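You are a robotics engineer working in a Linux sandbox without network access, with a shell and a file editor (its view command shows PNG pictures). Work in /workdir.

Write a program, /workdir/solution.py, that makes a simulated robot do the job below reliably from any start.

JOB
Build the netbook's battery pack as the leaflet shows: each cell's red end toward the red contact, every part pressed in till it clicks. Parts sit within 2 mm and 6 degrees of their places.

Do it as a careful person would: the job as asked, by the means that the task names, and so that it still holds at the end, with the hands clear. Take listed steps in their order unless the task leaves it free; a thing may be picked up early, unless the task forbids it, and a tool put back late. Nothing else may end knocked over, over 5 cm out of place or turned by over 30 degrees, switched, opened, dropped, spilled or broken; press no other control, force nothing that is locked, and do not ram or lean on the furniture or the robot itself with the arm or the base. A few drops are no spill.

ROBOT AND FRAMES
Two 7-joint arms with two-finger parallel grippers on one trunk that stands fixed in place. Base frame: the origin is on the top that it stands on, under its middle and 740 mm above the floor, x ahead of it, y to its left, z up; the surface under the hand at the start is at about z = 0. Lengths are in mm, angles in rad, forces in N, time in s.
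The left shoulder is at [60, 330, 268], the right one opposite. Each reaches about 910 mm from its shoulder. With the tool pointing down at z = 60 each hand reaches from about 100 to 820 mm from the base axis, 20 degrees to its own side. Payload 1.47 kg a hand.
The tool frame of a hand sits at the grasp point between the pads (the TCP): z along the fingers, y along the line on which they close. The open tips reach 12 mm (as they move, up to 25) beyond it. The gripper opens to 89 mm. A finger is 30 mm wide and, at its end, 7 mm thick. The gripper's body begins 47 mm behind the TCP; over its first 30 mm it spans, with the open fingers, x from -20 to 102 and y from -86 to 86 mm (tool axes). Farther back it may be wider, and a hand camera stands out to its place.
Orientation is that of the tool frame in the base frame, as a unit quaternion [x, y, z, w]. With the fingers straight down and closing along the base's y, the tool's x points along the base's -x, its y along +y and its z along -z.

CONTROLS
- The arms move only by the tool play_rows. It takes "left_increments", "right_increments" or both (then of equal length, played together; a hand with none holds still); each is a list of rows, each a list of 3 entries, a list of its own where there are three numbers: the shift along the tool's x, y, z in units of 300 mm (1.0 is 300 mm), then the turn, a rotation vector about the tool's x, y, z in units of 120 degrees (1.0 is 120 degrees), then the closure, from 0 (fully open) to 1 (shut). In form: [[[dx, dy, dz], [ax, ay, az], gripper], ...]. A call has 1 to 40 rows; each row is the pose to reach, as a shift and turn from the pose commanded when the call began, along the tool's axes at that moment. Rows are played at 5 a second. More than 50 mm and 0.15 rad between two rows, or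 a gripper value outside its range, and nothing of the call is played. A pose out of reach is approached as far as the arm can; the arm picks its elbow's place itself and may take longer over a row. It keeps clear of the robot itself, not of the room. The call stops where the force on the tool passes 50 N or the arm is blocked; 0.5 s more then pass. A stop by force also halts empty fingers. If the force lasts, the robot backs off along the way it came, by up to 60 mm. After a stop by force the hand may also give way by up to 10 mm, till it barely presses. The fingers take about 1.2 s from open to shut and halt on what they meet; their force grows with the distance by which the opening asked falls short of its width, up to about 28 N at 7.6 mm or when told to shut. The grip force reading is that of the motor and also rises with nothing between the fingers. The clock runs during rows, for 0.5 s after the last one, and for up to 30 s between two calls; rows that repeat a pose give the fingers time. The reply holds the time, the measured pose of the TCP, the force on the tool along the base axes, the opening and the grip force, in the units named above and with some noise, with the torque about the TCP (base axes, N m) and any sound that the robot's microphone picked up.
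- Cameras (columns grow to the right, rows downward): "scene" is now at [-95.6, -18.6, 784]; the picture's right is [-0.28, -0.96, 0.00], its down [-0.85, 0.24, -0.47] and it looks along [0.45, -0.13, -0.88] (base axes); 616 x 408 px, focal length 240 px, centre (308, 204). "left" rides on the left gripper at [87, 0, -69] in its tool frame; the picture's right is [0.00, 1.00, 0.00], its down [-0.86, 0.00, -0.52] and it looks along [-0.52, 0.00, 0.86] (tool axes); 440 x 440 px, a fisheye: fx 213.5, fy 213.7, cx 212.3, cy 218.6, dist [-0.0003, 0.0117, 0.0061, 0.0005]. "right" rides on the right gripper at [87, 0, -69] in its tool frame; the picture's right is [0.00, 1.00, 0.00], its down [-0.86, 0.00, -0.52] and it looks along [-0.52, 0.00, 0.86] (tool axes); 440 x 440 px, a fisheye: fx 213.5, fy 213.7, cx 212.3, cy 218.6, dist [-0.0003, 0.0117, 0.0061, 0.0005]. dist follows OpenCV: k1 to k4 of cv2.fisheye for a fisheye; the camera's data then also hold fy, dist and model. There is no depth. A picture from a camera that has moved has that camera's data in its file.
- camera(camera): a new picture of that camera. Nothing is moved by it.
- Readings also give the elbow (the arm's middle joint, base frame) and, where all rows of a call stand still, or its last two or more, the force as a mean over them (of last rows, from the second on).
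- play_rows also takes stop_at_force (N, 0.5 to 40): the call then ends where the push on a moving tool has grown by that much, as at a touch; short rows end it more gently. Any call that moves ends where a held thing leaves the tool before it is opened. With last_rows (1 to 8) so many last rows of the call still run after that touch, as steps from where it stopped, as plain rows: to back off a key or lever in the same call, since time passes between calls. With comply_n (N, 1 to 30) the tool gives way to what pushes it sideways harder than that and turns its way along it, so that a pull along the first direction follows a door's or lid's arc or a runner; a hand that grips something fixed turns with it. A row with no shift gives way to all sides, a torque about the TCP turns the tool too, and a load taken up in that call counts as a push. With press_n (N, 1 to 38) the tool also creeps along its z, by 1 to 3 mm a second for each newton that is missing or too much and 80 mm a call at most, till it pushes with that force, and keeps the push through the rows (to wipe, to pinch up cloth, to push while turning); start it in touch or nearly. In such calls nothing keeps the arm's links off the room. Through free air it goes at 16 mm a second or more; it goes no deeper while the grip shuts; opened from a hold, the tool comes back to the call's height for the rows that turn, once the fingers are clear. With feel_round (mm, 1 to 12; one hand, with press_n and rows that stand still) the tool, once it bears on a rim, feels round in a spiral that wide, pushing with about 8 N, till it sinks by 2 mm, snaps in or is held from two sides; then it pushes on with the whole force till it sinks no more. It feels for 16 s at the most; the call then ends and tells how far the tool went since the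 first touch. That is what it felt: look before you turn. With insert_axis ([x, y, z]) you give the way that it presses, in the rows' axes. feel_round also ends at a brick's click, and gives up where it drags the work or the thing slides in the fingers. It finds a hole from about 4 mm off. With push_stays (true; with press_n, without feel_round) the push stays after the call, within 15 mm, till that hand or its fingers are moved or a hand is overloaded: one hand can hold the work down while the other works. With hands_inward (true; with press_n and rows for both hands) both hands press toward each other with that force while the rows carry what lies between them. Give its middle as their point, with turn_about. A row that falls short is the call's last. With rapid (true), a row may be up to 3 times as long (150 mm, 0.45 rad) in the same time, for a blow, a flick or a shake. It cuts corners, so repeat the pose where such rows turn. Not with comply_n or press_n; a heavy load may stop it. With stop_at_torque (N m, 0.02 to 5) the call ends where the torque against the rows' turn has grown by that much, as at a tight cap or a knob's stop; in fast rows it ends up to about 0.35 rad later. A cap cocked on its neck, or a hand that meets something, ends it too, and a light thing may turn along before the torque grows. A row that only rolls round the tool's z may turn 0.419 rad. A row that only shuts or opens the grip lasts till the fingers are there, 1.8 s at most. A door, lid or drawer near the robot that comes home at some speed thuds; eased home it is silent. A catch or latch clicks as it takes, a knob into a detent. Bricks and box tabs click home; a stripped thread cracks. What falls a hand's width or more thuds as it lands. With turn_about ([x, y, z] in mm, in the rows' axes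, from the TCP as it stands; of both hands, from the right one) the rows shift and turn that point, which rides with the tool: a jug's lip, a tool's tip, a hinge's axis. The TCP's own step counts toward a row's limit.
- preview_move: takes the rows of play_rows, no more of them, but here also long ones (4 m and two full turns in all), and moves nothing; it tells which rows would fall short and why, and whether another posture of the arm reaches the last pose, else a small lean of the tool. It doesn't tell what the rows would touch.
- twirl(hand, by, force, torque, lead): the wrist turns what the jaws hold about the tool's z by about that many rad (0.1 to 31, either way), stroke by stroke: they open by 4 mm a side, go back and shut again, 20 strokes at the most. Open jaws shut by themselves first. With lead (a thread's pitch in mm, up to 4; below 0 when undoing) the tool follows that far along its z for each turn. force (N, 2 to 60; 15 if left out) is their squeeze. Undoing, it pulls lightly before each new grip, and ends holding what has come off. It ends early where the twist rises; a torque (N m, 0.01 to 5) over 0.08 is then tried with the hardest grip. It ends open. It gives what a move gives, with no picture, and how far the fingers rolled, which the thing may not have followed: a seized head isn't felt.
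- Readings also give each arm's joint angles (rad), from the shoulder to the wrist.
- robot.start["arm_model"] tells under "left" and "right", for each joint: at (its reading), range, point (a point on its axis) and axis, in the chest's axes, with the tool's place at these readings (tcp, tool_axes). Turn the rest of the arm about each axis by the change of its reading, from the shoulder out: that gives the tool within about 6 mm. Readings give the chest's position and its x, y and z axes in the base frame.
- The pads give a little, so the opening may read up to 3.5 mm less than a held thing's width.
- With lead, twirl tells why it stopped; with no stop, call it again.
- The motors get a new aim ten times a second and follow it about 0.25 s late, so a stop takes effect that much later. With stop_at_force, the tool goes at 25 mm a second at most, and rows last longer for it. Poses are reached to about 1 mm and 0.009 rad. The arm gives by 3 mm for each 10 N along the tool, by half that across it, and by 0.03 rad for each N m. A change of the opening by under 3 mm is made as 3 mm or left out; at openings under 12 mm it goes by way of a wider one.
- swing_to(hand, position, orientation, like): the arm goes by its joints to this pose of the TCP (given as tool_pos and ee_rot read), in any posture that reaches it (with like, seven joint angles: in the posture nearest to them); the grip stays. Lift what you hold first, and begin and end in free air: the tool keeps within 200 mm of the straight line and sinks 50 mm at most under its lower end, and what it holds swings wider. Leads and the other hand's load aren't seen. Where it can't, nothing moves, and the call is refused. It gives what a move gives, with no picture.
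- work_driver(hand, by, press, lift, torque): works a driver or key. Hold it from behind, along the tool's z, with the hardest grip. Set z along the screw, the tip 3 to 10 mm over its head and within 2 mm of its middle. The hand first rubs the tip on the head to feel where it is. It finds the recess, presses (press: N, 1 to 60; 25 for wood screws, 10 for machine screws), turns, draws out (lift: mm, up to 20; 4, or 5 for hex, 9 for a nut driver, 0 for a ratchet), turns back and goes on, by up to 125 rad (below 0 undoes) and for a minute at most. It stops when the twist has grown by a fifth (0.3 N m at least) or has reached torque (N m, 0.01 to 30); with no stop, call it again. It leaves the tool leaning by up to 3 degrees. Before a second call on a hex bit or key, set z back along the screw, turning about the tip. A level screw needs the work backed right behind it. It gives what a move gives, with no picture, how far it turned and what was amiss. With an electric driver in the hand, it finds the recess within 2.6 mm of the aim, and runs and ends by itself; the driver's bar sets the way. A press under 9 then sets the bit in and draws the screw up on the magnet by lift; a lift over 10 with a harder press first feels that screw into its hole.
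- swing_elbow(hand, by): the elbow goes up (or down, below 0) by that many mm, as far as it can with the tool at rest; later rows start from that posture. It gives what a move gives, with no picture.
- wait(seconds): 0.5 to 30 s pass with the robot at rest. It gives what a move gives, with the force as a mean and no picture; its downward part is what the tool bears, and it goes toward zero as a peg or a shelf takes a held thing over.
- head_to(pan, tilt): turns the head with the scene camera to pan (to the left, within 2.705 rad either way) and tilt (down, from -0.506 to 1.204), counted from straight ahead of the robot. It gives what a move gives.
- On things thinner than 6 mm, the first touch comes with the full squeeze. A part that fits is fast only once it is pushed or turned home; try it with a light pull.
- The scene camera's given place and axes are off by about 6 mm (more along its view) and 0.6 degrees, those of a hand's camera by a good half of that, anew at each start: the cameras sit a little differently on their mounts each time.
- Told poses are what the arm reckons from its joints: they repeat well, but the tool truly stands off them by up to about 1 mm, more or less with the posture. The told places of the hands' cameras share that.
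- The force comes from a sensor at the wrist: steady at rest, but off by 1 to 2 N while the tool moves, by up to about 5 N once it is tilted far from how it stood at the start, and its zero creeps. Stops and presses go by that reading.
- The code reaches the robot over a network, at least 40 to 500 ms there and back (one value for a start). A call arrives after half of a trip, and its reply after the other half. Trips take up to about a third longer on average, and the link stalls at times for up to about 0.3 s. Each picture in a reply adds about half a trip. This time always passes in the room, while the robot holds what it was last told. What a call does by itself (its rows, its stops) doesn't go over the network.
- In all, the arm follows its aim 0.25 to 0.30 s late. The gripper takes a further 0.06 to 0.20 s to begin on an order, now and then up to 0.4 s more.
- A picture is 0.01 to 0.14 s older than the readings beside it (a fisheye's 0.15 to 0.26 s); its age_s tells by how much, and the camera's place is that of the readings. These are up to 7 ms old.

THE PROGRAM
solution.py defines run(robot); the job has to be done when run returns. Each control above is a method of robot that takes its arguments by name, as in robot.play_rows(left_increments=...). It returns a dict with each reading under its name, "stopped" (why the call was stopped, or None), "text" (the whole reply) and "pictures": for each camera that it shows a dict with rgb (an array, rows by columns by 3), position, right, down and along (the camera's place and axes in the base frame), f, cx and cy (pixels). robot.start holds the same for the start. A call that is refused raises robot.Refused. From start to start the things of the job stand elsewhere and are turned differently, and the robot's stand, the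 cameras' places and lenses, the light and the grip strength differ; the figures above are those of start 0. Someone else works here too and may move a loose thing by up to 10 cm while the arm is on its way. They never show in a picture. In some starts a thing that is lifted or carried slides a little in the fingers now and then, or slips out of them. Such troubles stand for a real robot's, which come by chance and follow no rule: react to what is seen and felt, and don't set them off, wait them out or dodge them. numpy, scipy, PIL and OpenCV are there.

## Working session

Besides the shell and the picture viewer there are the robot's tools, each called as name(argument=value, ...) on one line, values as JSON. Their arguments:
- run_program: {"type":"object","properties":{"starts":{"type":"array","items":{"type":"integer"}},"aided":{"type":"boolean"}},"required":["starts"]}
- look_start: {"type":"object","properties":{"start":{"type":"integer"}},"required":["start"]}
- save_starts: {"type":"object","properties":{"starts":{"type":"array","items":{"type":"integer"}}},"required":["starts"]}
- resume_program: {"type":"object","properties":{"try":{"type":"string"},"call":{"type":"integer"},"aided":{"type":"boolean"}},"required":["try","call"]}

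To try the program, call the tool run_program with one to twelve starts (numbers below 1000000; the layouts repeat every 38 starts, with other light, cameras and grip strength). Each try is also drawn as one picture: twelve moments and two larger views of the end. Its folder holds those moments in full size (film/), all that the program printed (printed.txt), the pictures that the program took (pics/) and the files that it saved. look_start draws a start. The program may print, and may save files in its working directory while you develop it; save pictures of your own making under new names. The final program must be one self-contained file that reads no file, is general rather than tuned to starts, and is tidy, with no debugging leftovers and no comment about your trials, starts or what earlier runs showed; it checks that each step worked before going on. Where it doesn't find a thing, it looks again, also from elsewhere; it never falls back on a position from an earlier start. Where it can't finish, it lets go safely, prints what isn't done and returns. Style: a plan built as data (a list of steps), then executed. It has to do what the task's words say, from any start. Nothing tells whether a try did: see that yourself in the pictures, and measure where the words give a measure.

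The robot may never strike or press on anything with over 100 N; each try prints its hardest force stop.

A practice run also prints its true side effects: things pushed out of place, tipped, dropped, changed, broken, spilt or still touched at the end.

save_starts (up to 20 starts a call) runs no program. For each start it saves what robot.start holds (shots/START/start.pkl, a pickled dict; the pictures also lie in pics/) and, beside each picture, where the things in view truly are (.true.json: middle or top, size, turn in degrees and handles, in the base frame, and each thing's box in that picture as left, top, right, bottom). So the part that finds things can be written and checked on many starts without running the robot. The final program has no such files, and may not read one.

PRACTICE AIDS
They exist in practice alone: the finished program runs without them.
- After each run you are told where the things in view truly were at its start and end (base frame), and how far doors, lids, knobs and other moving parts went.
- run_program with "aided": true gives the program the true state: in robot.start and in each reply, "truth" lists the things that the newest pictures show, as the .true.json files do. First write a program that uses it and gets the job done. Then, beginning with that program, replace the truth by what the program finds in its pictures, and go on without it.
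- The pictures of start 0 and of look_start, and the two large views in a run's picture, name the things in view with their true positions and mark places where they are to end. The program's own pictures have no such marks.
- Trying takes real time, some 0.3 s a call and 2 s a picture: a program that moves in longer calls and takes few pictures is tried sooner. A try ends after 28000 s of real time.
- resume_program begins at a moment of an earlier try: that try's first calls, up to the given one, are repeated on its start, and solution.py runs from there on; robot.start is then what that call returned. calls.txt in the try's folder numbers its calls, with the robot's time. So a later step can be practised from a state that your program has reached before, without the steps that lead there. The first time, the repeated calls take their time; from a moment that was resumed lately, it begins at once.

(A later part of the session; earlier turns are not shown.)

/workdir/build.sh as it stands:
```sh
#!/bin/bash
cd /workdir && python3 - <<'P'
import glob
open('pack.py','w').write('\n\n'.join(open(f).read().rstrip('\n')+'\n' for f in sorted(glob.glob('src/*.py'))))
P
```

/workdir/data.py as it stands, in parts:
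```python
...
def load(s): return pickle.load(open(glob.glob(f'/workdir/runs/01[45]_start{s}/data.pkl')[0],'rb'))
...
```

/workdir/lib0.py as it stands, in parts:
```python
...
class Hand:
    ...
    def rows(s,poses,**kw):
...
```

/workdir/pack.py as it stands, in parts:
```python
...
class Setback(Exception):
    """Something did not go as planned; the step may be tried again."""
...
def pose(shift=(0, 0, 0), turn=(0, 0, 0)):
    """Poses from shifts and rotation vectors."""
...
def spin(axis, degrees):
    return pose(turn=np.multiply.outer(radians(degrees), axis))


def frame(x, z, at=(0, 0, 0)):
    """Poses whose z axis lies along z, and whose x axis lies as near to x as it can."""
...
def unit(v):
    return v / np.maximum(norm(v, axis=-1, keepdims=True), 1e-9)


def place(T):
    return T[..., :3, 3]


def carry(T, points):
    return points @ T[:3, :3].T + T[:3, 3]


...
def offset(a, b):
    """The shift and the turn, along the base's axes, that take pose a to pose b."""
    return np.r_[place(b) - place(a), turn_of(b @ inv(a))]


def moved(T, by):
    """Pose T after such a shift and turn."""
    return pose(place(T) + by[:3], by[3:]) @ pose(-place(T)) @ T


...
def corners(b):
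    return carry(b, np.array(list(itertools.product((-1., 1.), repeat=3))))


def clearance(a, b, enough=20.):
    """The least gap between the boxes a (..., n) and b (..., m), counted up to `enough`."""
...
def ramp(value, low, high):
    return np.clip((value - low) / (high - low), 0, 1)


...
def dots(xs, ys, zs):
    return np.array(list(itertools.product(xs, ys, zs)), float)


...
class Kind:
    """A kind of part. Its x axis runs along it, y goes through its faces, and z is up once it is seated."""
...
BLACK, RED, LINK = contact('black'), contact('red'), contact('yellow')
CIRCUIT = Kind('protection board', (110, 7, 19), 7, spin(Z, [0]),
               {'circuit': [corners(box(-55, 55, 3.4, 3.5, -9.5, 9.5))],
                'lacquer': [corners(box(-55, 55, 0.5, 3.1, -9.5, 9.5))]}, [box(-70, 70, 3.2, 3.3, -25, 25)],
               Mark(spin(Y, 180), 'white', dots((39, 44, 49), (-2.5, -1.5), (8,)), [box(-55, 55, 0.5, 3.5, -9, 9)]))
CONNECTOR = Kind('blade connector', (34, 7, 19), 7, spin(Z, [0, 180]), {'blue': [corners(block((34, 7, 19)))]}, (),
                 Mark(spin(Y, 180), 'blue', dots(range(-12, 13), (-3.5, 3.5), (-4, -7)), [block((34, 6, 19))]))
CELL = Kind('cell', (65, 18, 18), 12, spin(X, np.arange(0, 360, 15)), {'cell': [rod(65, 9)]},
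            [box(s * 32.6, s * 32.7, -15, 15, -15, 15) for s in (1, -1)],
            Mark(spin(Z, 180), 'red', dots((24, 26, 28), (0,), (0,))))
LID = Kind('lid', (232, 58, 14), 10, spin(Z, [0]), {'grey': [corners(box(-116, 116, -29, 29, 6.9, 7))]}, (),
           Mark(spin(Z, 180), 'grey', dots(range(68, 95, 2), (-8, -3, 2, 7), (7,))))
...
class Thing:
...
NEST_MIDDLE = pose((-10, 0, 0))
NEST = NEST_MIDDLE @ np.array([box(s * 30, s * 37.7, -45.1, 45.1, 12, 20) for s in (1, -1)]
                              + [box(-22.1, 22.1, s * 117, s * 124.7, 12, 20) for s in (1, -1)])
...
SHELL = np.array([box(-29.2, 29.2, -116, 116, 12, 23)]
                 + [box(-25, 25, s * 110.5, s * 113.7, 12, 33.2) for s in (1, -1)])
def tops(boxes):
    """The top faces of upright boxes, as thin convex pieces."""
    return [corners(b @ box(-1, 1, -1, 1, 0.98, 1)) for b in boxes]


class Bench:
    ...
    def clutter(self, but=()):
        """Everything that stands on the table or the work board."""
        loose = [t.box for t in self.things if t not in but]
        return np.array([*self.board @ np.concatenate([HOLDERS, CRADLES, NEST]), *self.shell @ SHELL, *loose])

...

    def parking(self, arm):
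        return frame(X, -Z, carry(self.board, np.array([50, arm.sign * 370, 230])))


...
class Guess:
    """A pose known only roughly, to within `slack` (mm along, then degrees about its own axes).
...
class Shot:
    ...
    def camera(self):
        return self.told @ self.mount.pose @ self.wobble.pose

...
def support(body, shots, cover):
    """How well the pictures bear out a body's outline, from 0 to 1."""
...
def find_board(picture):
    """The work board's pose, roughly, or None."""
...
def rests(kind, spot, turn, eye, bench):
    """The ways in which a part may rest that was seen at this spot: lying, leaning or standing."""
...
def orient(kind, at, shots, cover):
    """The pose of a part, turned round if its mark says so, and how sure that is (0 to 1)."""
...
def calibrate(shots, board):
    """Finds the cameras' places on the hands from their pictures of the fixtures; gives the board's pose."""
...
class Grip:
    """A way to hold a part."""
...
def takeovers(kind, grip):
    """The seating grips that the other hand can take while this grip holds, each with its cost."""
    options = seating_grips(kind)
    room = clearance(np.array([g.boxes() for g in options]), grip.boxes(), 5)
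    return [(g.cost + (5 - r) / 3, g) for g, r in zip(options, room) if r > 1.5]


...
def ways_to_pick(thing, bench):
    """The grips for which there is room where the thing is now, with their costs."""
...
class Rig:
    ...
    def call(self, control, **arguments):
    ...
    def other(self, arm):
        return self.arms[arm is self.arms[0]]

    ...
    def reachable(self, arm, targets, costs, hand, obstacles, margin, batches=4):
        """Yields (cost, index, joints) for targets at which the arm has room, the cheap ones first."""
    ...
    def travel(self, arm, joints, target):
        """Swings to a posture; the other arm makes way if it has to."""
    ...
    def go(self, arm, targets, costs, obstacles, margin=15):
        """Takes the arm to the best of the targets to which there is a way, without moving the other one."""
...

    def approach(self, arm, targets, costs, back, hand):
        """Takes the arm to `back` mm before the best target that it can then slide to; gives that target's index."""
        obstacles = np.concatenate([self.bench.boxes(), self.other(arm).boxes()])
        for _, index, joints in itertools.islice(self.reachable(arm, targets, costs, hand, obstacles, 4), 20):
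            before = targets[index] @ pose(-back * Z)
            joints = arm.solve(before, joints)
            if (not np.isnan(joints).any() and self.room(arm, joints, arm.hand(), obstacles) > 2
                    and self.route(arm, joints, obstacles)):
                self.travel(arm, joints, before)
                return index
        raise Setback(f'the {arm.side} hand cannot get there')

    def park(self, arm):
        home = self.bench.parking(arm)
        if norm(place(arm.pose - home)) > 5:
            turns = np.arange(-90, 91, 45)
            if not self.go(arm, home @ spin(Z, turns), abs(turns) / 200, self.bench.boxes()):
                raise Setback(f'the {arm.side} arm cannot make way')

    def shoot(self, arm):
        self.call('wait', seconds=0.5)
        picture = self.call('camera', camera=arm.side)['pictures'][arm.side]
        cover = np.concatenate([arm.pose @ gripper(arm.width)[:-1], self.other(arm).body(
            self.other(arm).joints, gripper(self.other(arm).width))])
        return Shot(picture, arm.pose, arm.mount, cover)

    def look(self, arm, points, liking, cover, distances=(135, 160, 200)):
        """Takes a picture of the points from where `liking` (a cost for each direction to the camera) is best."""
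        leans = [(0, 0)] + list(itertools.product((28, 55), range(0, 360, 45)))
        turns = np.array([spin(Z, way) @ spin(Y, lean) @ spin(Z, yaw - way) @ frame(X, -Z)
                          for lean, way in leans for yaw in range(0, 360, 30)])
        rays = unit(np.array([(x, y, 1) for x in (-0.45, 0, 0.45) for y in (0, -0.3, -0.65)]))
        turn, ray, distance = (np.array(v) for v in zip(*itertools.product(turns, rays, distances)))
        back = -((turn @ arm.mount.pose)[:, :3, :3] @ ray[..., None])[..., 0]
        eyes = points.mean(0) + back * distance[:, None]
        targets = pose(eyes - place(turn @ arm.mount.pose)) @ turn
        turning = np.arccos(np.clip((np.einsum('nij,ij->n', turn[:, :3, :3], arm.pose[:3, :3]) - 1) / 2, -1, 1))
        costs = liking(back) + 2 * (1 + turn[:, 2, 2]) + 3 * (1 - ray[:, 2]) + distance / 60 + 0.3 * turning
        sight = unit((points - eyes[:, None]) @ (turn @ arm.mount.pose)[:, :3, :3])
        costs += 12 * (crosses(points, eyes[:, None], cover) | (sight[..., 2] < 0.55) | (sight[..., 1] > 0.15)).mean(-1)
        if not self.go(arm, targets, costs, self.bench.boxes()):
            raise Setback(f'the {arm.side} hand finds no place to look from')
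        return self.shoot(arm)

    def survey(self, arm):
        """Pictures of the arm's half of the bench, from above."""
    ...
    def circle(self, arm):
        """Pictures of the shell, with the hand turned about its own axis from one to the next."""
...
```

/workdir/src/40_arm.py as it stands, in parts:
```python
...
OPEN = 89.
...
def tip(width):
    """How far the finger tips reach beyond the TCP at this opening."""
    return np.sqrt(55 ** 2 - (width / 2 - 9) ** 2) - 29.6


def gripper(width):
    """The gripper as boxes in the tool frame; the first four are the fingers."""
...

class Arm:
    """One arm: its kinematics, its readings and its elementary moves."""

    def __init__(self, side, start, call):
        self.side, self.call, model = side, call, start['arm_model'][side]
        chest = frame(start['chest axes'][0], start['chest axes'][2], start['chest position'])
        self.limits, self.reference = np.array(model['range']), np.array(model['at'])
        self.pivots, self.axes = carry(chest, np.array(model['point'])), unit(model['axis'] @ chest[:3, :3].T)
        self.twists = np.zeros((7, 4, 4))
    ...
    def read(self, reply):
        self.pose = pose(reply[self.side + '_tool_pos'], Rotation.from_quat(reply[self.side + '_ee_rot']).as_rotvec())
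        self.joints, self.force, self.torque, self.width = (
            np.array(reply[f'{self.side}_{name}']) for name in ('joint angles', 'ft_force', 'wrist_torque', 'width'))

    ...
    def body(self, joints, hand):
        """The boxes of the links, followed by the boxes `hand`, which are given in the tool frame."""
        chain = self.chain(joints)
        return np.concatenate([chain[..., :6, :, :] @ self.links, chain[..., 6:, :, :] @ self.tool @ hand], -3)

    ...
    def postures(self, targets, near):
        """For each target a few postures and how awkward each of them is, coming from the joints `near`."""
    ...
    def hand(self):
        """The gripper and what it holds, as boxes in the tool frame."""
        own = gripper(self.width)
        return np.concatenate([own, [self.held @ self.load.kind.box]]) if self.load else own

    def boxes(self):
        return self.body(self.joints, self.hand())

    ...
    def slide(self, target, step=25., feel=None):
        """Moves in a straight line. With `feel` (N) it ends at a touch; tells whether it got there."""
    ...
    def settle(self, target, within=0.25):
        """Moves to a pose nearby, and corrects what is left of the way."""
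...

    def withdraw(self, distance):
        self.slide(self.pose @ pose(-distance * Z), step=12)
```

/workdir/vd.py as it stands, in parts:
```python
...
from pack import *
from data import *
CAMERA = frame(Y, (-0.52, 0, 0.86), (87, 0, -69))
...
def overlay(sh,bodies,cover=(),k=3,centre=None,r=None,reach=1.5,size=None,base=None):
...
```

```bash
cd /workdir && cat > src/60_skills.py <<'EOF'
# ---------------------------------------------------------------------------- handling parts

UNSEEN = Kind('whatever lies about', (600, 1000, 80), 0, None, {})
PALM = gripper(OPEN)[8:]
HOVER = 28.


class Builder(Rig):
    """What the robot can do with the parts."""

    def find_bench(self):
        """Finds the work board with the head's camera."""
        picture = self.robot.start['pictures']['scene']
        for pan in (0, 0.5, -0.5, None):
            board = find_board(picture)
            if board is not None:
                self.bench.board, self.bench.shell = board, board @ NEST_MIDDLE
                return
            if pan is not None:
                self.call('head_to', pan=pan, tilt=1.1)
                picture = self.call('camera', camera='scene')['pictures']['scene']
        raise Setback('the work board is not to be seen')

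    def take_stock(self, kinds):
        """Looks over the whole bench for the loose parts, which are of these kinds, and measures the fixtures."""
        bench, shots = self.bench, []
        seated = [thing for thing in bench.things if thing.seated]
        bench.things = [*seated, Thing(UNSEEN, bench.board)]
        for arm in self.arms[::-1]:
            self.park(arm)
        for arm in self.arms:
            shots += self.survey(arm) + ([] if seated else self.circle(arm))
            self.park(arm)
        if not seated:
            board, sure = calibrate(shots, bench.board)
            if sure < 0.35:
                raise Setback('the shell is not to be seen in its nest')
            bench.board, bench.shell = board, board @ NEST_MIDDLE
        bench.things = seated
        for kind in (LID, CELL, CONNECTOR, LINK, RED, BLACK, CIRCUIT):
            if kind in kinds:
                found = find(kind, shots, bench, bench.region(place(bench.board), 520), bench.things, kinds.count(kind))
                bench.things += [thing for _, thing in found]

    def locate(self, arm, thing):
        """Looks at a loose part from close by and from two sides, following it if it has been moved."""
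        bench, kind = self.bench, thing.kind
        for _ in range(3):
            shots, spot = [], place(thing.pose)

            def liking(way):
                return 12 * abs(way[:, 2] - 0.87) + sum(8 * ramp(way @ unit(place(s.camera) - spot), 0.6, 1) for s in shots)

            for _ in range(2):
                shots.append(self.look(arm, corners(thing.box), liking, bench.boxes([thing]),
                                       (190, 230) if kind is LID else (135, 160, 200)))
            found = find(kind, shots, bench, bench.region(spot, 120), [t for t in bench.things if t is not thing],
                         starts=[(thing.pose, slack) for _, slack in rests(kind, spot, 0, spot + Z, bench)[:kind is LID]])
            if not found or found[0][0] < 0.28:
                break
            thing.pose = found[0][1].pose
            if norm(place(thing.pose) - spot) < 20:
                return shots
        bench.things.remove(thing)
        raise Setback(f'the {kind.name} is no longer where it was')

    def close_on(self, arm, thing, grip, at):
        """Slides the open fingers round the part, which is `at` that pose, and shuts them."""
        target = at @ grip.tool
        arm.settle(target @ pose(-(thing.kind.depth + 8) * Z), 0.5)
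        arm.slide(target, step=5, feel=4)
        short = place(inv(arm.pose) @ target)[2]
        if short < 2:
            arm.grip(0)
            if abs(arm.width + 1 - grip.width) < 3:
                arm.load, arm.held, arm.grasped = thing, inv(grip.tool) @ pose(short * grip.tool[:3, 2]), arm.width
                return
            arm.grip(grip.width + 2 * grip.gap)
        arm.withdraw(35)
        raise Setback(f'the fingers ' + ('missed' if short < 2 else 'met something beside') + f' the {thing.kind.name}')

    def pick(self, thing):
        """Picks a loose part up; gives the arm that holds it."""
        bench, kind = self.bench, thing.kind
        arm = min(self.arms, key=lambda arm: norm(place(thing.pose) - arm.shoulder))
        self.park(self.other(arm))
        shots = self.locate(arm, thing)
        ways = ways_to_pick(thing, bench)
        if not ways:
            raise Setback(f'there is no room for the fingers at the {kind.name}')
        costs = np.array([way.cost for way in ways])
        arm.grip(ways[costs.argmin()].width + 10)
        grip = ways[self.approach(arm, thing.pose @ [way.tool for way in ways], 2 * costs, 40)]
        if abs(arm.asked - grip.width - 2 * grip.gap) > 1:
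            arm.grip(grip.width + 2 * grip.gap)
        last, guess = self.shoot(arm), Guess(thing.pose, (0.7,) * 6, kind.shape, kind.blind)
        cover = bench.clutter([thing])
        adjust([guess], [*shots, last], cover, (2, 1, 1), [shot.wobble for shot in shots])
        if support(guess, [last], cover) < 0.5 * support(guess, shots, cover):
            raise Setback(f'the {kind.name} has been moved')
        self.close_on(arm, thing, grip, guess.pose)
        bench.things.remove(thing)
        arm.slide(pose(45 * Z) @ arm.pose, step=8)
        return arm

    def gauge(self, arm, shots, play, bodies=(), lenses=()):
        """Measures how the part sits in the hand; the fingers fix it to within `play` between them."""
        kind, cover = arm.load.kind, self.bench.clutter()
        closing = abs(arm.held[1, :3]) > 0.7
        slack = np.r_[np.where(closing, play, 4), np.where(closing, 8, 1)] * (1, 1, 1, 0.1 if kind is CELL else 1, 1, 1)
        guess = Guess(arm.pose @ arm.held, slack, kind.shape, kind.blind)
        adjust([guess], shots, cover, (8, 5, 3))
        adjust([guess, *bodies], shots, cover, (2, 1.5, 1, 1), lenses)
        sure = support(guess, shots, cover)
        if sure > 0.2:
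            arm.held = inv(arm.pose) @ guess.pose
        return sure

    def present(self, giver):
        """Holds the part out in such a way that the other hand can take it."""
        taker, bench, holding = self.other(giver), self.bench, inv(giver.held)
        options = sorted(takeovers(giver.load.kind, giver.grasp()), key=lambda option: option[0])
        if not options:
            raise Setback(f'the {giver.load.kind.name} leaves the other hand no room')
        ours, theirs = holding[:3, 2], options[0][1].tool[:3, 2]
        upright = frame(-giver.sign * Y, -Z) @ inv(frame(ours - theirs, ours + theirs))
        places = carry(bench.board, dots((-90, -10, 60), (-190, 0, 190), (80, 130)))
        parts = np.array([pose(at) @ spin(Z, yaw) @ upright for at in places for yaw in range(-90, 91, 30)])
        costs = place(parts)[:, 2] / 100 + (abs(place(inv(bench.shell) @ parts))[:, :2] < (60, 150)).all(1)
        takings = parts[:, None] @ [options[0][1].tool, options[0][1].tool @ spin(Z, 180)]
        awkward = taker.postures(takings.reshape(-1, 4, 4), taker.joints)[1].reshape(len(parts), -1).min(1)
        obstacles = np.concatenate([bench.boxes(), taker.boxes()])
        for _, index, joints in self.reachable(giver, parts @ holding, costs + awkward, giver.hand(), obstacles, 20):
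            around = np.concatenate([bench.boxes(), giver.body(joints, giver.hand())[:6]])
            if any(self.reachable(taker, takings[index], np.zeros(2), PALM, around, 20)):
                return self.travel(giver, joints, parts[index] @ holding)
        raise Setback('the hands find no place to meet')

    def hand_over(self, giver):
        """Lets the other hand take the part by its upper edge; gives that hand's arm."""
        taker, thing, kind = self.other(giver), giver.load, giver.load.kind
        for _ in range(3):
            self.park(taker)
            self.present(giver)
            self.gauge(giver, [self.shoot(giver)], 0.3)
            options = takeovers(kind, giver.grasp())
            if not options:
                continue
            costs, ways = zip(*options)
            taker.grip(ways[0].width + 2 * ways[0].gap)
            grip = ways[self.approach(taker, giver.pose @ giver.held @ [way.tool for way in ways], 2 * np.array(costs), 30)]
            shot, guess = self.shoot(taker), Guess(giver.pose @ giver.held, (1.2, 1.2, 1.2, 1, 1, 1), kind.shape, kind.blind)
            adjust([guess], [shot], (), (4, 3, 2, 1, 1))
            if np.allclose(orient(kind, guess.pose, [shot], ())[0], guess.pose):
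                self.close_on(taker, thing, grip, guess.pose)
                giver.release(5)
                giver.withdraw(40)
                return taker
            giver.held = giver.held @ kind.mark.flip
            taker.withdraw(30)
        raise Setback(f'the {kind.name} could not be handed over')

    def placings(self, arm, seat):
        """The tool's poses that put the held part into its seat, and how far above each the fingers are stopped."""
        targets = seat @ arm.load.kind.turns @ inv(arm.held)
        targets = targets[targets[:, 2, 2] < targets[:, 2, 2].min() + 0.01]
        lifts = np.arange(0, HOVER, 0.5)
        fingers = pose(np.outer(lifts, Z))[:, None, None] @ targets[:, None] @ gripper(arm.load.kind.size[1] + 3)[:4]
        return targets, lifts[(clearance(fingers, self.bench.clutter(), 1) > 0.2).argmax(0)]

    def insert(self, arm, step):
        """Lowers the part into its place in the shell, while the other hand's camera watches; gives the seat's pose."""
        bench, watcher, kind = self.bench, self.other(arm), step.kind
        self.park(watcher)
        seat = bench.shell @ step.seat
        targets, lifts = self.placings(arm, seat)
        self.approach(arm, targets, lifts, HOVER)
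        lower = arm.boxes()[5:]
        points = corners(arm.pose @ arm.held @ kind.box)
        side = seat[:3, 1] * (1, 1, 0)
        view = self.look(watcher, points, lambda way: 12 * abs(way[:, 2] - 0.62) + 12 * (0.8 - (
            way @ side if kind is CIRCUIT else abs(way @ side))), np.concatenate([bench.boxes(), arm.boxes()[:-1]]),
                         (200, 240) if kind is LID else (135, 160, 200), pose(-HOVER * Z) @ lower)
        for nudge in ((0, 0), (0, 0), (1, 0), (-1, 0), (0, 1), (0, -1)):
            own = self.shoot(arm)
            shell = Guess(bench.shell, (0.3, 0.3, 0.01, 0.01, 0.01, 0.1), {'grey': tops([*SHELL, *inv(NEST_MIDDLE) @ NEST])})
            self.gauge(arm, [own, view], 0.7, [shell], [own.wobble, view.wobble])
            part = arm.pose @ arm.held
            if kind in (CELL, LID):
                arm.held = inv(arm.pose) @ orient(kind, part, [own, view], ())[0]
            seat = shell.pose @ step.seat @ pose((*nudge, 0))
            targets, lifts = self.placings(arm, seat)
            best = (inv(arm.pose) @ targets)[:, 0, 0].argmax()
            target, lift = targets[best], lifts[best]
            if (inv(arm.pose) @ target)[0, 0] < 0.8:
                raise Setback(f'the {kind.name} is the wrong way round')
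            arm.settle(pose((HOVER - 6) * Z) @ target)
            arm.settle(pose(step.entry * Z) @ target)
            arm.slide(pose((lift - 0.5) * Z) @ target, step=3, feel=5)
            if place(arm.pose - target)[2] < max(lift, 1) + 2.2:
                thing = arm.release(3)
                thing.pose = seat
                bench.things.append(thing)
                return thing
            arm.slide(pose(HOVER * Z) @ target, step=8)
            view = self.shoot(watcher)
        raise Setback(f'the {kind.name} does not go into its place')

    def press(self, arm, thing, step):
        """Pushes the part down with the shut finger tips till it clicks."""
        spot = carry(thing.pose, np.array([*step.push, thing.kind.size[2] / 2]))
        target = frame(thing.pose[:3, 0] * np.sign(thing.pose[:3, 0] @ arm.pose[:3, 0]), -Z, spot + tip(0) * Z)
        arm.slide(pose((place(target - arm.pose)[2] + 12) * Z) @ arm.pose, step=5)
        if not self.clicks:
            arm.grip(0)
            arm.settle(pose(7 * Z) @ target)
            free = arm.force[2]
            arm.slide(pose(-1.5 * Z) @ target, step=3, feel=3)
            while not self.clicks and arm.force[2] - free < step.force and place(arm.pose - target)[2] > -3:
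                arm.slide(pose((place(arm.pose - target)[2] - 1.5) * Z) @ target)
        arm.withdraw(35)
        thing.seated = self.clicks > 0
        if not thing.seated:
            raise Setback(f'the {thing.kind.name} did not click')
EOF
cat > src/70_plan.py <<'EOF'
# ---------------------------------------------------------------------------------- the plan

@dataclass(eq=False)
class Step:
    """One part to be fitted."""
    name: str
    kind: Kind
    seat: np.ndarray        # its pose in the shell's frame
    entry: float            # how far above the seat it is still free
    push: tuple = (0, 0)    # where on its top it is pressed
    force: float = 30.      # and how hard at the most


PLAN = [
    Step('protection board', CIRCUIT, frame(-Y, Z, (-22.4, 25.5, 23.5)), 12),
    Step('blade connector', CONNECTOR, frame(-Y, Z, (-22.4, -73, 23.5)), 12),
    Step('black contact', BLACK, frame(X, Z, (5.75, 107.25, 23.5)), 22, (0, -5.5)),
    Step('red contact', RED, frame(X, Z, (5.75, -107.25, 23.5)), 22, (0, 5.5)),
    *(Step(f'{side} link', LINK, frame(X, Z, (5.75, y, 23.5)), 12) for side, y in (('left', 35.75), ('right', -35.75))),
    *(Step(f'{side} {row} cell', CELL, frame(-Y, Z, (x, y, 23)), 22)
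      for row, x in (('back', 15.95), ('front', -4.45)) for side, y in (('left', 71.5), ('middle', 0), ('right', -71.5))),
    Step('lid', LID, frame(-Y, Z, (0, 0, 30)), 15, force=40),
]


def carry_out(builder, steps):
    """Does the first of the steps."""
    step, bench = steps[0], builder.bench
    arm = next((arm for arm in builder.arms if arm.load), None)
    if not arm:
        loose = [thing for thing in bench.things if thing.kind is step.kind and not thing.seated]
        if not loose:
            builder.take_stock([s.kind for s in steps])
            loose = [thing for thing in bench.things if thing.kind is step.kind and not thing.seated]
        if not loose:
            raise Setback('it is nowhere to be seen')
        arm = builder.pick(min(loose, key=lambda t: min([way.cost for way in ways_to_pick(t, bench)], default=np.inf)))
    if not arm.can_seat():
        arm = builder.hand_over(arm)
    builder.clicks = 0
    builder.press(arm, builder.insert(arm, step), step)


def run(robot):
    builder, steps = Builder(robot), list(PLAN)
    builder.find_bench()
    while steps:
        for _ in range(3):
            try:
                carry_out(builder, steps)
                break
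            except Setback as setback:
                print(f'{steps[0].name}: {setback}')
        else:
            break
        print(f'{steps.pop(0).name}: pressed in')
    for arm in builder.arms:
        builder.park(arm)
EOF
python3 - <<'EOF'
import re
def sub(f,a,b):
    s=open(f).read(); assert a in s,(f,a); open(f,'w').write(s.replace(a,b,1))
sub('src/20_things.py','''    def parking(self, arm):''','''    def region(self, middle, reach):
        """The part of the table round a point in which things can lie: (x0, x1, y0, y1)."""
        x, y = middle[:2]
        return max(x - reach, 20), min(x + reach, self.board[0, 3] + 185), y - reach, y + reach

    def parking(self, arm):''')
sub('src/40_arm.py','''    def withdraw(self, distance):''','''    def grasp(self):
        return Grip(inv(self.held), abs(self.held[1, :3]) @ self.load.kind.size, 0)

    def can_seat(self):
        """Whether the part is held from above, as it must be to go into the shell."""
        return (self.held @ self.load.kind.turns)[:, 2, 2].min() < -0.8

    def release(self, gap):
        """Opens the fingers by `gap` on each side; gives the thing that they held."""
        thing, width, self.load = self.load, self.grasp().width, None
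        self.grip(width + 2 * gap)
        return thing

    def withdraw(self, distance):''')
sub('src/50_rig.py','def approach(self, arm, targets, costs, back, hand):','def approach(self, arm, targets, costs, back):')
sub('src/50_rig.py','self.reachable(arm, targets, costs, hand, obstacles, 4), 20)','self.reachable(arm, targets, costs, PALM, obstacles, 4), 20)')
sub('src/50_rig.py','distances=(135, 160, 200)):','distances, reserved=()):')
sub('src/50_rig.py','''        if not self.go(arm, targets, costs, self.bench.boxes()):
            raise Setback(f'the {arm.side} hand finds no place''','''        if not self.go(arm, targets, costs, np.array([*self.bench.boxes(), *reserved])):
            raise Setback(f'the {arm.side} hand finds no place''')
sub('src/60_skills.py','PALM = gripper(OPEN)[8:]\n','')
sub('src/40_arm.py','''class Arm:''','''PALM = gripper(OPEN)[8:]


class Arm:''')
EOF
cat > devrun.py <<'EOF'
"dev harness: logs to log.txt, saves overlays and state for resuming"
import sys,os,time,traceback,pickle,glob; sys.path.insert(0,'/workdir')
import pack
from pack import *
from vd import overlay
NAMES={LID:'battery lid',CELL:'lithium cell',CONNECTOR:'blade connector',LINK:'link contact',RED:'red contact',BLACK:'black contact',CIRCUIT:'protection board'}
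KINDS={k.name:k for k in NAMES}
class G: n=0; t=0; truth={}; b=None; ov=0; f=None; step=''
def L(*a):
    if G.f is None: G.f=open('log.txt','a')
    print(f'#{G.n} {G.t:.0f}s',*a,file=G.f,flush=True)
def r(v,d=1): return np.round(np.asarray(v,float),d).tolist()
class Rec:
    def __init__(s,robot): s._r=robot; s.start=robot.start; s.Refused=robot.Refused
    def __getattr__(s,n):
        f=getattr(s._r,n)
        def g(**k):
            try: rep=f(**k)
            except s.Refused as e: L('REFUSED',n,e); raise
            G.n+=1; G.t=rep.get('time_s',G.t)
            if n=='camera' and rep.get('truth'): G.truth=rep['truth']
            ex=[l for l in rep['text'].split('\n') if 'heard' in l]
            if n=='play_rows':
                h='left' if 'left_increments' in k else 'right'; rows=k[h+'_increments']
                L(f"   rows {h[0]} n{len(rows)} d{r(np.array(rows[-1][0])*300)} a{r(np.array(rows[-1][1])*120)} feel {k.get('stop_at_force')} -> {r(rep[h+'_tool_pos'])} F{r(rep[h+'_ft_force'])} w{rep[h+'_width']}",rep['stopped'] or '',*ex)
            elif n=='swing_to':
                h=k['hand']; L(f"   swing {h[0]} {r(k['position'],0)} q{r(k['like'])} dq{abs(np.array(rep[h+'_joint angles'])-k['like']).max():.2f} w{rep[h+'_width']}",rep['stopped'] or '',*ex)
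            elif ex or rep['stopped']: L('  ',n,rep['stopped'],*ex)
            return rep
        return g
def true_of(kind,at):
    T=G.truth; T=T['things'] if isinstance(T,dict) and 'things' in T else T
    c=[t for t in T if t['name']==NAMES[kind]]
    if not c: return ''
    t=min(c,key=lambda t:norm(np.array(t['centre'])-place(at)))
    return f"err{r(place(at)-t['centre'])} true yaw{t['yaw']} tilt{t['tilt']}"
def desc(T): return f"{r(place(T))} x{r(T[:3,0],2)} z{r(T[:3,2],2)}"
_adjust=pack.adjust
def adjust(bodies,shots,cover,reaches=(5,3,1.5,1,1),lenses=()):
    _adjust(bodies,shots,cover,reaches,lenses)
    who=sys._getframe(1).f_code.co_name
    if who not in('find','calibrate') and reaches[-1]<=1:
        b=bodies[0]; kind=[k for k in NAMES if k.shape is b.shape]
        L(f"  {who} sup",[r(support(b,[s],cover),2) for s in shots],'moved',r(offset(np.eye(4),inv(b.prior)@b.pose)*[1,1,1,57,57,57]),true_of(kind[0],b.pose) if kind else '',
          *[f"body{r(offset(x.prior,x.pose)*[1,1,1,57,57,57])}" for x in bodies[1:]],*[f"lens{r(offset(np.eye(4),x.pose)*[1,1,1,57,57,57])}" for x in lenses])
        show(who,shots,bodies,cover)
def show(who,shots,bodies,cover):
    b=bodies[0]; size=max(norm(p,axis=1).max() for ps in b.shape.values() for p in ps); ims=[]
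    for s in shots:
        d=norm(place(s.camera-b.pose)); ims.append(overlay(s,bodies,cover,centre=place(b.pose),r=float(min(215*(size+25)/d,220)),size=400))
    cv2.imwrite(f'ov{G.n:04d}_{who}.jpg',np.hstack(ims)[...,::-1])
pack.adjust=adjust
_find=pack.find
def find(kind,shots,bench,region,known,count=1,starts=()):
    t0=time.process_time(); f=_find(kind,shots,bench,region,known,count,starts)
    for sc,t in f: L(f'  find {kind.name} {sc:.2f}',desc(t.pose),true_of(kind,t.pose),f'{time.process_time()-t0:.0f}s')
    if len(shots)<4 and f: show('find',shots,[Guess(f[0][1].pose,(),kind.shape,kind.blind)],bench.clutter([t for t in bench.things if t not in known]))
    if not f: L('  find',kind.name,'none')
    return f
pack.find=find
def wrap(name):
    f=getattr(Builder,name)
    def g(self,*a,**k):
        extra=''
        if name=='close_on': extra=f'w{a[2].width} gap{a[2].gap} cost{a[2].cost:.1f} tool {desc(a[2].tool)}'
        L(name,*[x.side for x in a if isinstance(x,Arm)],extra); t0=time.process_time()
        try: return f(self,*a,**k)
        except Setback as e: L('SETBACK',name,e); raise
    setattr(Builder,name,g)
for n,f in list(vars(Builder).items()):
    if callable(f) and n not in('placings','gauge') and not n.startswith('_'): wrap(n)
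_carry=pack.carry_out
def carry_out(builder,steps):
    G.b=builder; L('=====',steps[0].name,f'cpu {time.process_time():.0f}')
    st=dict(n=G.n,step=len(PLAN)-len(steps),board=builder.bench.board,shell=builder.bench.shell,things=[(t.kind.name,t.pose,t.seated) for t in builder.bench.things],
            mounts=[(a.mount.pose,a.mount.prior) for a in builder.arms],start=G.start,hold=[(a.load and a.load.kind.name,a.held,a.grasped,a.asked) for a in builder.arms])
    pickle.dump(st,open(f'state{G.n}.pkl','wb'))
    return _carry(builder,steps)
pack.carry_out=carry_out
def main(robot,resume=None,upto=None):
    rec=Rec(robot); G.start=robot.start
    if upto: del PLAN[upto:]
    if resume:
        st=pickle.load(open(resume,'rb')); G.n=st['n']; G.start=rec.start=st['start']; now=robot.start; del PLAN[:st['step']]
        def find_bench(self):
            B=self.bench; B.board,B.shell=st['board'],st['shell']; B.things=[Thing(KINDS[n],p,s) for n,p,s in st['things']]
            for a,(m,p),(l,h,g,k) in zip(self.arms,st['mounts'],st['hold']):
                a.mount.pose,a.mount.prior=m,p; a.read(now); a.load=l and Thing(KINDS[l],np.eye(4)); a.held,a.grasped,a.asked=h,g,k
        Builder.find_bench=find_bench
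    G.start={k:v for k,v in G.start.items()}
    try: pack.run(rec)
    except Exception: traceback.print_exc(); L(traceback.format_exc())
    L('end',f'cpu {time.process_time():.0f}')
EOF
cat > solution.py <<'EOF'
import sys; sys.path.insert(0,'/workdir')
import devrun
def run(robot): devrun.main(robot)
EOF
sed -i 's/^from data import \*//' vd.py; ./build.sh; python3 -c "import devrun"
```

```text
(no output)
```

```bash
cd /workdir && cat > solution.py <<'EOF'
import sys; sys.path.insert(0,'/workdir')
import devrun
def run(robot): devrun.main(robot)
EOF
```

```text
(no output)
```

run_program(starts=[1,2], aided=true)

```text
start 1: the program ran to its end; ended at 397 s after 162 calls; force stops 0; side effects: none; picture: runs/017_start1/film.png
truly, at the start (base frame, mm): black contact middle [482.0, 209.0, 15.0], turned 8.0 degrees; link contact middle [430.0, 202.0, 15.0], turned 74.0 degrees; link contact middle [348.0, 360.0, 15.0], turned 52.0 degrees; red contact middle [455.0, 377.0, 15.0], turned 49.0 degrees; lithium cell middle [400.0, -201.0, 21.0], turned 109.0 degrees; lithium cell middle [451.0, -364.0, 21.0], turned 119.0 degrees; lithium cell middle [466.0, -189.0, 21.0], turned 108.0 degrees; lithium cell middle [294.0, -324.0, 21.0], turned -112.0 degrees; lithium cell middle [137.0, -42.0, 9.0], turned -30.0 degrees; lithium cell middle [236.0, -309.0, 21.0], turned -78.0 degrees; protection board middle [325.0, 250.0, 25.0], turned -90.0 degrees; blade connector middle [269.0, -32.0, 15.0], turned 64.0 degrees; battery lid middle [440.0, 5.0, 19.0], turned -90.0 degrees; battery shell middle [330.0, 5.0, 23.0], turned -90.0 degrees; green work board middle [340.0, 5.0, 10.0], turned -90.0 degrees; battery leaflet middle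 [614.0, 29.0, 133.0], turned -89.0 degrees
truly, at the end (base frame, mm): black contact middle [482.0, 209.0, 15.0], turned 8.0 degrees; link contact middle [430.0, 202.0, 15.0], turned 74.0 degrees; link contact middle [348.0, 360.0, 15.0], turned 52.0 degrees; red contact middle [455.0, 377.0, 15.0], turned 49.0 degrees; lithium cell middle [400.0, -201.0, 21.0], turned 109.0 degrees; lithium cell middle [451.0, -364.0, 21.0], turned 119.0 degrees; lithium cell middle [466.0, -189.0, 21.0], turned 108.0 degrees; lithium cell middle [294.0, -324.0, 21.0], turned -112.0 degrees; lithium cell middle [137.0, -42.0, 9.0], turned -30.0 degrees; lithium cell middle [236.0, -309.0, 21.0], turned -78.0 degrees; protection board middle [325.0, 250.0, 25.0], turned -90.0 degrees; blade connector middle [269.0, -32.0, 15.0], turned 64.0 degrees; battery lid middle [440.0, 5.0, 19.0], turned -90.0 degrees; battery shell middle [330.0, 5.0, 23.0], turned -90.0 degrees; battery leaflet middle [614.0, 29.0, 133.0], turned -89.0 degrees; green work board middle [340.0, 5.0, 10.0], turned -90.0 degrees
protection board: the protection board is no longer where it was
protection board: the protection board is no longer where it was
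protection board: the protection board is no longer where it was

start 2: the program ran to its end; ended at 144 s after 68 calls; force stops 0; side effects: pack guard is still touched; picture: runs/017_start2/film.png
truly, at the start (base frame, mm): black contact middle [416.0, 148.0, 15.0], turned -106.0 degrees; link contact middle [358.0, 137.0, 15.0], turned -21.0 degrees; link contact middle [417.0, 248.0, 15.0], turned -108.0 degrees; red contact middle [325.0, 293.0, 15.0], turned -157.0 degrees; lithium cell middle [424.0, -240.0, 26.0], turned -90.0 degrees; lithium cell middle [392.0, -313.0, 21.0], turned 118.0 degrees; lithium cell middle [349.0, -240.0, 26.0], turned -90.0 degrees; lithium cell middle [488.0, -394.0, 21.0], turned 151.0 degrees; lithium cell middle [175.0, -166.0, 9.0], turned -83.0 degrees; lithium cell middle [227.0, -402.0, 21.0], turned 9.0 degrees; protection board middle [440.0, 203.0, 15.0], turned 5.0 degrees; blade connector middle [264.0, -27.0, 15.0], turned -37.0 degrees; battery lid middle [440.0, -45.0, 19.0], turned -90.0 degrees; battery shell middle [330.0, -45.0, 23.0], turned -90.0 degrees; green work board middle [340.0, -45.0, 10.0], turned -90.0 degrees; battery leaflet middle [605.0, -45.0, 133.0], turned -90.0 degrees
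truly, at the end (base frame, mm): black contact middle [416.0, 148.0, 15.0], turned -106.0 degrees; link contact middle [358.0, 137.0, 15.0], turned -21.0 degrees; link contact middle [417.0, 248.0, 15.0], turned -108.0 degrees; red contact middle [325.0, 293.0, 15.0], turned -157.0 degrees; lithium cell middle [424.0, -240.0, 26.0], turned -90.0 degrees; lithium cell middle [392.0, -313.0, 21.0], turned 118.0 degrees; lithium cell middle [349.0, -240.0, 26.0], turned -90.0 degrees; lithium cell middle [488.0, -394.0, 21.0], turned 151.0 degrees; lithium cell middle [175.0, -166.0, 9.0], turned -83.0 degrees; lithium cell middle [227.0, -402.0, 21.0], turned 9.0 degrees; protection board middle [389.0, 286.0, 208.0], turned 90.0 degrees; blade connector middle [264.0, -27.0, 15.0], turned -37.0 degrees; battery lid middle [440.0, -45.0, 19.0], turned -90.0 degrees; battery shell middle [330.0, -45.0, 23.0], turned -90.0 degrees; green work board middle [340.0, -45.0, 10.0], turned -90.0 degrees; battery leaflet middle [605.0, -45.0, 133.0], turned -90.0 degrees
protection board: the left arm finds no way
protection board: the left arm finds no way
protection board: the left arm finds no way
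```

```bash
cd /workdir && grep -v '   swing' runs/017_start1/log.txt | head -40; echo; tail -n +32 runs/017_start2/log.txt | cut -c1-220
```

```text
#0 0s find_bench 
#0 0s ===== protection board cpu 1
#0 0s take_stock 
#48 89s   find lid 0.85 [440.2, 4.9, 19.6] x[-0.0, -1.0, -0.0] z[0.0, -0.0, 1.0] err[0.2, -0.1, 0.6] true yaw-90.0 tilt0 4s
#48 89s   find cell 0.85 [451.1, -364.5, 21.1] x[-0.49, 0.87, -0.0] z[-0.0, 0.0, 1.0] err[0.1, -0.5, 0.1] true yaw119.0 tilt11 10s
#48 89s   find cell 0.84 [466.2, -188.9, 21.1] x[-0.31, 0.95, 0.0] z[0.0, -0.0, 1.0] err[0.2, 0.1, 0.1] true yaw108.0 tilt11 10s
#48 89s   find cell 0.81 [137.0, -42.5, 9.5] x[0.87, -0.49, -0.0] z[0.0, -0.0, 1.0] err[0.0, -0.5, 0.5] true yaw-30.0 tilt52 10s
#48 89s   find cell 0.81 [400.3, -201.1, 21.1] x[-0.32, 0.95, -0.0] z[-0.0, 0.0, 1.0] err[0.3, -0.1, 0.1] true yaw109.0 tilt164 10s
#48 89s   find cell 0.78 [294.0, -322.8, 21.6] x[-0.37, -0.93, 0.0] z[0.0, 0.0, 1.0] err[-0.0, 1.2, 0.6] true yaw-112.0 tilt9 10s
#48 89s   find cell 0.75 [236.3, -308.7, 21.5] x[0.2, -0.98, -0.01] z[0.0, -0.01, 1.0] err[0.3, 0.3, 0.5] true yaw-78.0 tilt4 10s
#48 89s   find blade connector 0.54 [268.6, -31.7, 15.5] x[0.44, 0.9, 0.0] z[0.9, -0.44, 0.0] err[-0.4, 0.3, 0.5] true yaw64.0 tilt90 6s
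#48 89s   find yellow contact 0.64 [348.5, 360.7, 14.7] x[-0.82, 0.58, 0.0] z[0.58, 0.82, -0.0] err[0.5, 0.7, -0.3] true yaw52.0 tilt90 6s
#48 89s   find yellow contact 0.51 [430.5, 202.2, 14.8] x[-0.97, 0.25, -0.0] z[0.25, 0.97, 0.0] err[0.5, 0.2, -0.2] true yaw74.0 tilt90 6s
#48 89s   find red contact 0.74 [455.3, 377.7, 14.7] x[0.76, 0.65, -0.0] z[0.65, -0.76, 0.0] err[0.3, 0.7, -0.3] true yaw49.0 tilt90 8s
#48 89s   find black contact 0.47 [482.4, 209.1, 14.7] x[-0.21, 0.98, -0.0] z[0.98, 0.21, -0.0] err[0.4, 0.1, -0.3] true yaw8.0 tilt90 8s
#48 89s   find protection board 0.24 [323.2, 250.0, 24.4] x[0.01, 1.0, -0.01] z[0.05, -0.01, -1.0] err[-1.8, -0.0, -0.6] true yaw-90.0 tilt0 10s
#48 89s pick 
#49 121s locate left 
#55 130s   find protection board 0.28 [324.6, 250.4, 24.4] x[-0.01, -1.0, 0.01] z[-0.05, 0.01, 1.0] err[-0.4, 0.4, -0.6] true yaw-90.0 tilt0 2s
#55 130s SETBACK locate the protection board is no longer where it was
#55 130s SETBACK pick the protection board is no longer where it was
#55 130s ===== protection board cpu 65
#55 130s take_stock 
#102 218s   find lid 0.84 [440.2, 5.0, 19.5] x[-0.0, -1.0, -0.0] z[-0.0, -0.0, 1.0] err[0.2, -0.0, 0.5] true yaw-90.0 tilt0 3s
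#102 218s   find cell 0.82 [466.3, -189.4, 20.9] x[-0.3, 0.95, -0.0] z[-0.0, 0.0, 1.0] err[0.3, -0.4, -0.1] true yaw108.0 tilt11 6s
#102 218s   find cell 0.82 [451.3, -365.0, 20.9] x[-0.49, 0.87, 0.0] z[0.0, -0.0, 1.0] err[0.3, -1.0, -0.1] true yaw119.0 tilt11 6s
#102 218s   find cell 0.82 [400.1, -201.6, 20.9] x[-0.33, 0.95, -0.0] z[-0.0, 0.0, 1.0] err[0.1, -0.6, -0.1] true yaw109.0 tilt164 6s
#102 218s   find cell 0.81 [136.6, -42.5, 9.2] x[0.87, -0.5, -0.0] z[0.0, -0.0, 1.0] err[-0.4, -0.5, 0.2] true yaw-30.0 tilt52 6s
#102 218s   find cell 0.81 [236.3, -309.4, 21.6] x[0.21, -0.98, 0.0] z[-0.0, 0.0, 1.0] err[0.3, -0.4, 0.6] true yaw-78.0 tilt4 6s
#102 218s   find cell 0.76 [293.6, -322.9, 21.4] x[-0.37, -0.93, 0.0] z[-0.0, 0.0, 1.0] err[-0.4, 1.1, 0.4] true yaw-112.0 tilt9 6s
#102 218s   find blade connector 0.54 [268.7, -31.5, 15.5] x[0.43, 0.9, 0.0] z[0.9, -0.43, 0.0] err[-0.3, 0.5, 0.5] true yaw64.0 tilt90 4s
#102 218s   find yellow contact 0.64 [348.8, 359.5, 14.7] x[-0.81, 0.58, 0.0] z[0.58, 0.81, -0.0] err[0.8, -0.5, -0.3] true yaw52.0 tilt90 5s
#102 218s   find yellow contact 0.49 [430.6, 202.2, 14.8] x[-0.97, 0.23, 0.0] z[0.23, 0.97, -0.0] err[0.6, 0.2, -0.2] true yaw74.0 tilt90 5s
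#102 218s   find red contact 0.74 [455.3, 376.7, 14.5] x[0.76, 0.65, 0.0] z[0.65, -0.76, -0.0] err[0.3, -0.3, -0.5] true yaw49.0 tilt90 4s
#102 218s   find black contact 0.31 [343.5, 388.3, 9.5] x[1.0, -0.02, -0.0] z[0.0, -0.0, 1.0] err[-138.5, 179.3, -5.5] true yaw8.0 tilt90 4s
#102 218s   find protection board 0.30 [323.4, 250.0, 24.4] x[0.03, -1.0, -0.02] z[-0.06, -0.02, 1.0] err[-1.6, -0.0, -0.6] true yaw-90.0 tilt0 9s
#102 218s pick 
#102 218s locate left 
#108 256s   find protection board 0.23 [326.3, 250.3, 21.5] x[0.01, -1.0, 0.0] z[-0.0, -0.0, -1.0] err[1.3, 0.3, -3.5] true yaw-90.0 tilt0 1s
#108 256s SETBACK locate the protection board is no longer where it was

#49 79s   find blade connector 0.40 [263.9, -26.4, 15.8] x[0.8, -0.6, 0.0] z[-0.6, -0.8, 0.0] err[-0.1, 0.6, 0.8] true yaw-37.0 tilt90 6s
#49 79s   find yellow contact 0.65 [357.7, 137.0, 14.6] x[0.34, 0.94, 0.0] z[0.94, -0.34, 0.0] err[-0.3, -0.0, -0.4] true yaw-21.0 tilt90 6s
#49 79s   find yellow contact 0.40 [416.5, 248.3, 14.5] x[-0.94, 0.35, -0.0] z[0.35, 0.94, 0.0] err[-0.5, 0.3, -0.5] true yaw-108.0 tilt90 6s
#49 79s   find red contact 0.60 [324.4, 293.1, 14.7] x[-0.36, 0.93, 0.0] z[0.93, 0.36, -0.0] err[-0.6, 0.1, -0.3] true yaw-157.0 tilt90 5s
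#49 79s   find black contact 0.35 [415.8, 147.5, 14.5] x[-0.94, 0.35, 0.0] z[0.35, 0.94, -0.0] err[-0.2, -0.5, -0.5] true yaw-106.0 tilt90 5s
#49 79s   find protection board 0.71 [439.6, 203.4, 15.8] x[-1.0, -0.08, 0.01] z[-0.08, 1.0, -0.0] err[-0.4, 0.4, 0.8] true yaw5.0 tilt90 7s
#49 79s pick 
#50 110s    swing r [390.0, -415.0, 230.0] q[-0.3, -0.4, 0.0, 2.5, 0.0, 1.1, -0.3] dq0.02 w88.7 
#50 110s locate left 
#51 113s    swing l [418.0, 132.0, 63.0] q[0.5, 0.1, 0.0, 2.5, 0.0, 0.6, 1.0] dq0.10 w88.7 
#54 118s    swing l [384.0, 149.0, 62.0] q[0.5, -0.0, 0.0, 2.6, 0.0, 0.5, 2.1] dq0.07 w88.7 
#56 119s   find protection board 0.71 [439.9, 203.1, 15.3] x[1.0, 0.08, 0.0] z[0.08, -1.0, 0.0] err[-0.1, 0.1, 0.3] true yaw5.0 tilt90 1s
#57 123s    rows l n1 d[0.0, 0.0, 0.0] a[0.0, 0.0, -0.0] feel None -> [383.7, 149.0, 61.9] F[0.1, 0.2, -0.1] w28.9 
#58 129s    swing l [479.0, 206.0, 78.0] q[-0.4, 0.2, 0.7, 2.4, -0.2, 0.7, -2.6] dq0.05 w28.9 
#60 130s   pick sup [0.73, 0.68, 0.8] moved [0.2, -0.1, -0.3, 0.0, 0.1, 0.1] err[0.0, 0.4, 0.2] true yaw5.0 tilt90 lens[-0.1, -0.1, -0.2, 0.0, -0.0, -0.0] lens[0.0, -0.2, -0.1, 0.0, -0.0, 0.0]
#60 130s close_on left w19.0 gap5 cost2.2 tool [39.0, 23.2, 0.0] x[-1.0, 0.0, 0.0] z[0.0, -1.0, 0.0]
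#61 132s    rows l n2 d[0.0, 0.3, 25.3] a[0.2, -0.1, -0.2] feel 6 -> [479.0, 205.8, 52.8] F[0.2, 0.5, 0.0] w28.9 
#62 134s    rows l n1 d[0.1, 0.7, -0.7] a[-0.4, -0.2, 0.3] feel 6 -> [478.3, 206.8, 54.1] F[0.2, 0.4, 0.0] w28.9 
#63 134s    rows l n1 d[-0.5, -0.4, 0.6] a[0.2, -0.1, -0.3] feel 6 -> [479.1, 206.8, 53.0] F[0.2, 0.5, -0.3] w28.9 
#64 135s    rows l n1 d[0.3, -0.3, -0.5] a[0.1, 0.4, 0.3] feel 6 -> [479.2, 206.7, 54.0] F[0.1, 0.3, 0.2] w28.9 
#65 137s    rows l n4 d[0.4, -0.2, 15.5] a[0.2, -0.1, -0.2] feel 4 -> [478.9, 206.3, 37.7] F[0.2, 0.2, 0.1] w28.9 
#66 138s    rows l n1 d[0.0, 0.0, 0.0] a[0.0, -0.0, -0.0] feel None -> [478.9, 206.2, 37.8] F[0.3, 0.3, 0.2] w18.8 
#67 140s    rows l n6 d[0.1, -0.3, -45.0] a[0.0, -0.0, -0.0] feel None -> [478.0, 206.3, 83.0] F[0.3, 0.3, -0.4] w18.8 
#67 140s hand_over left 
#67 140s present left 
#67 140s SETBACK present the left arm finds no way
#67 140s SETBACK hand_over the left arm finds no way
#67 140s ===== protection board cpu 55
#67 140s hand_over left 
#67 140s present left 
#67 140s SETBACK present the left arm finds no way
#67 140s SETBACK hand_over the left arm finds no way
#67 140s ===== protection board cpu 55
#67 140s hand_over left 
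#67 140s present left 
#67 140s SETBACK present the left arm finds no way
#67 140s SETBACK hand_over the left arm finds no way
#68 144s    swing l [390.0, 325.0, 230.0] q[0.0, -0.5, 0.0, 2.5, 0.0, 1.1, -1.6] dq0.01 w18.8 
#68 144s end cpu 56
```

```bash
cd /workdir && ls runs/017_start1/*.jpg runs/017_start2/*.jpg; python3 -c "
import cv2,glob,numpy as np
ims=[cv2.imread(f) for f in sorted(glob.glob('runs/017_start1/ov*find.jpg'))]
cv2.imwrite('/tmp/a.png',np.vstack(ims[:2]))"; ls runs/017_start1/pics | sed -n 30,44p
```

```text
runs/017_start1/ov0055_find.jpg
runs/017_start1/ov0108_find.jpg
runs/017_start1/ov0161_find.jpg
runs/017_start2/ov0056_find.jpg
runs/017_start2/ov0060_pick.jpg
053_right.png
057_right.json
057_right.png
061_right.json
061_right.png
067_left.json
067_left.png
071_left.json
071_left.png
076_left.json
076_left.png
079_left.json
079_left.png
083_left.json
083_left.png
```

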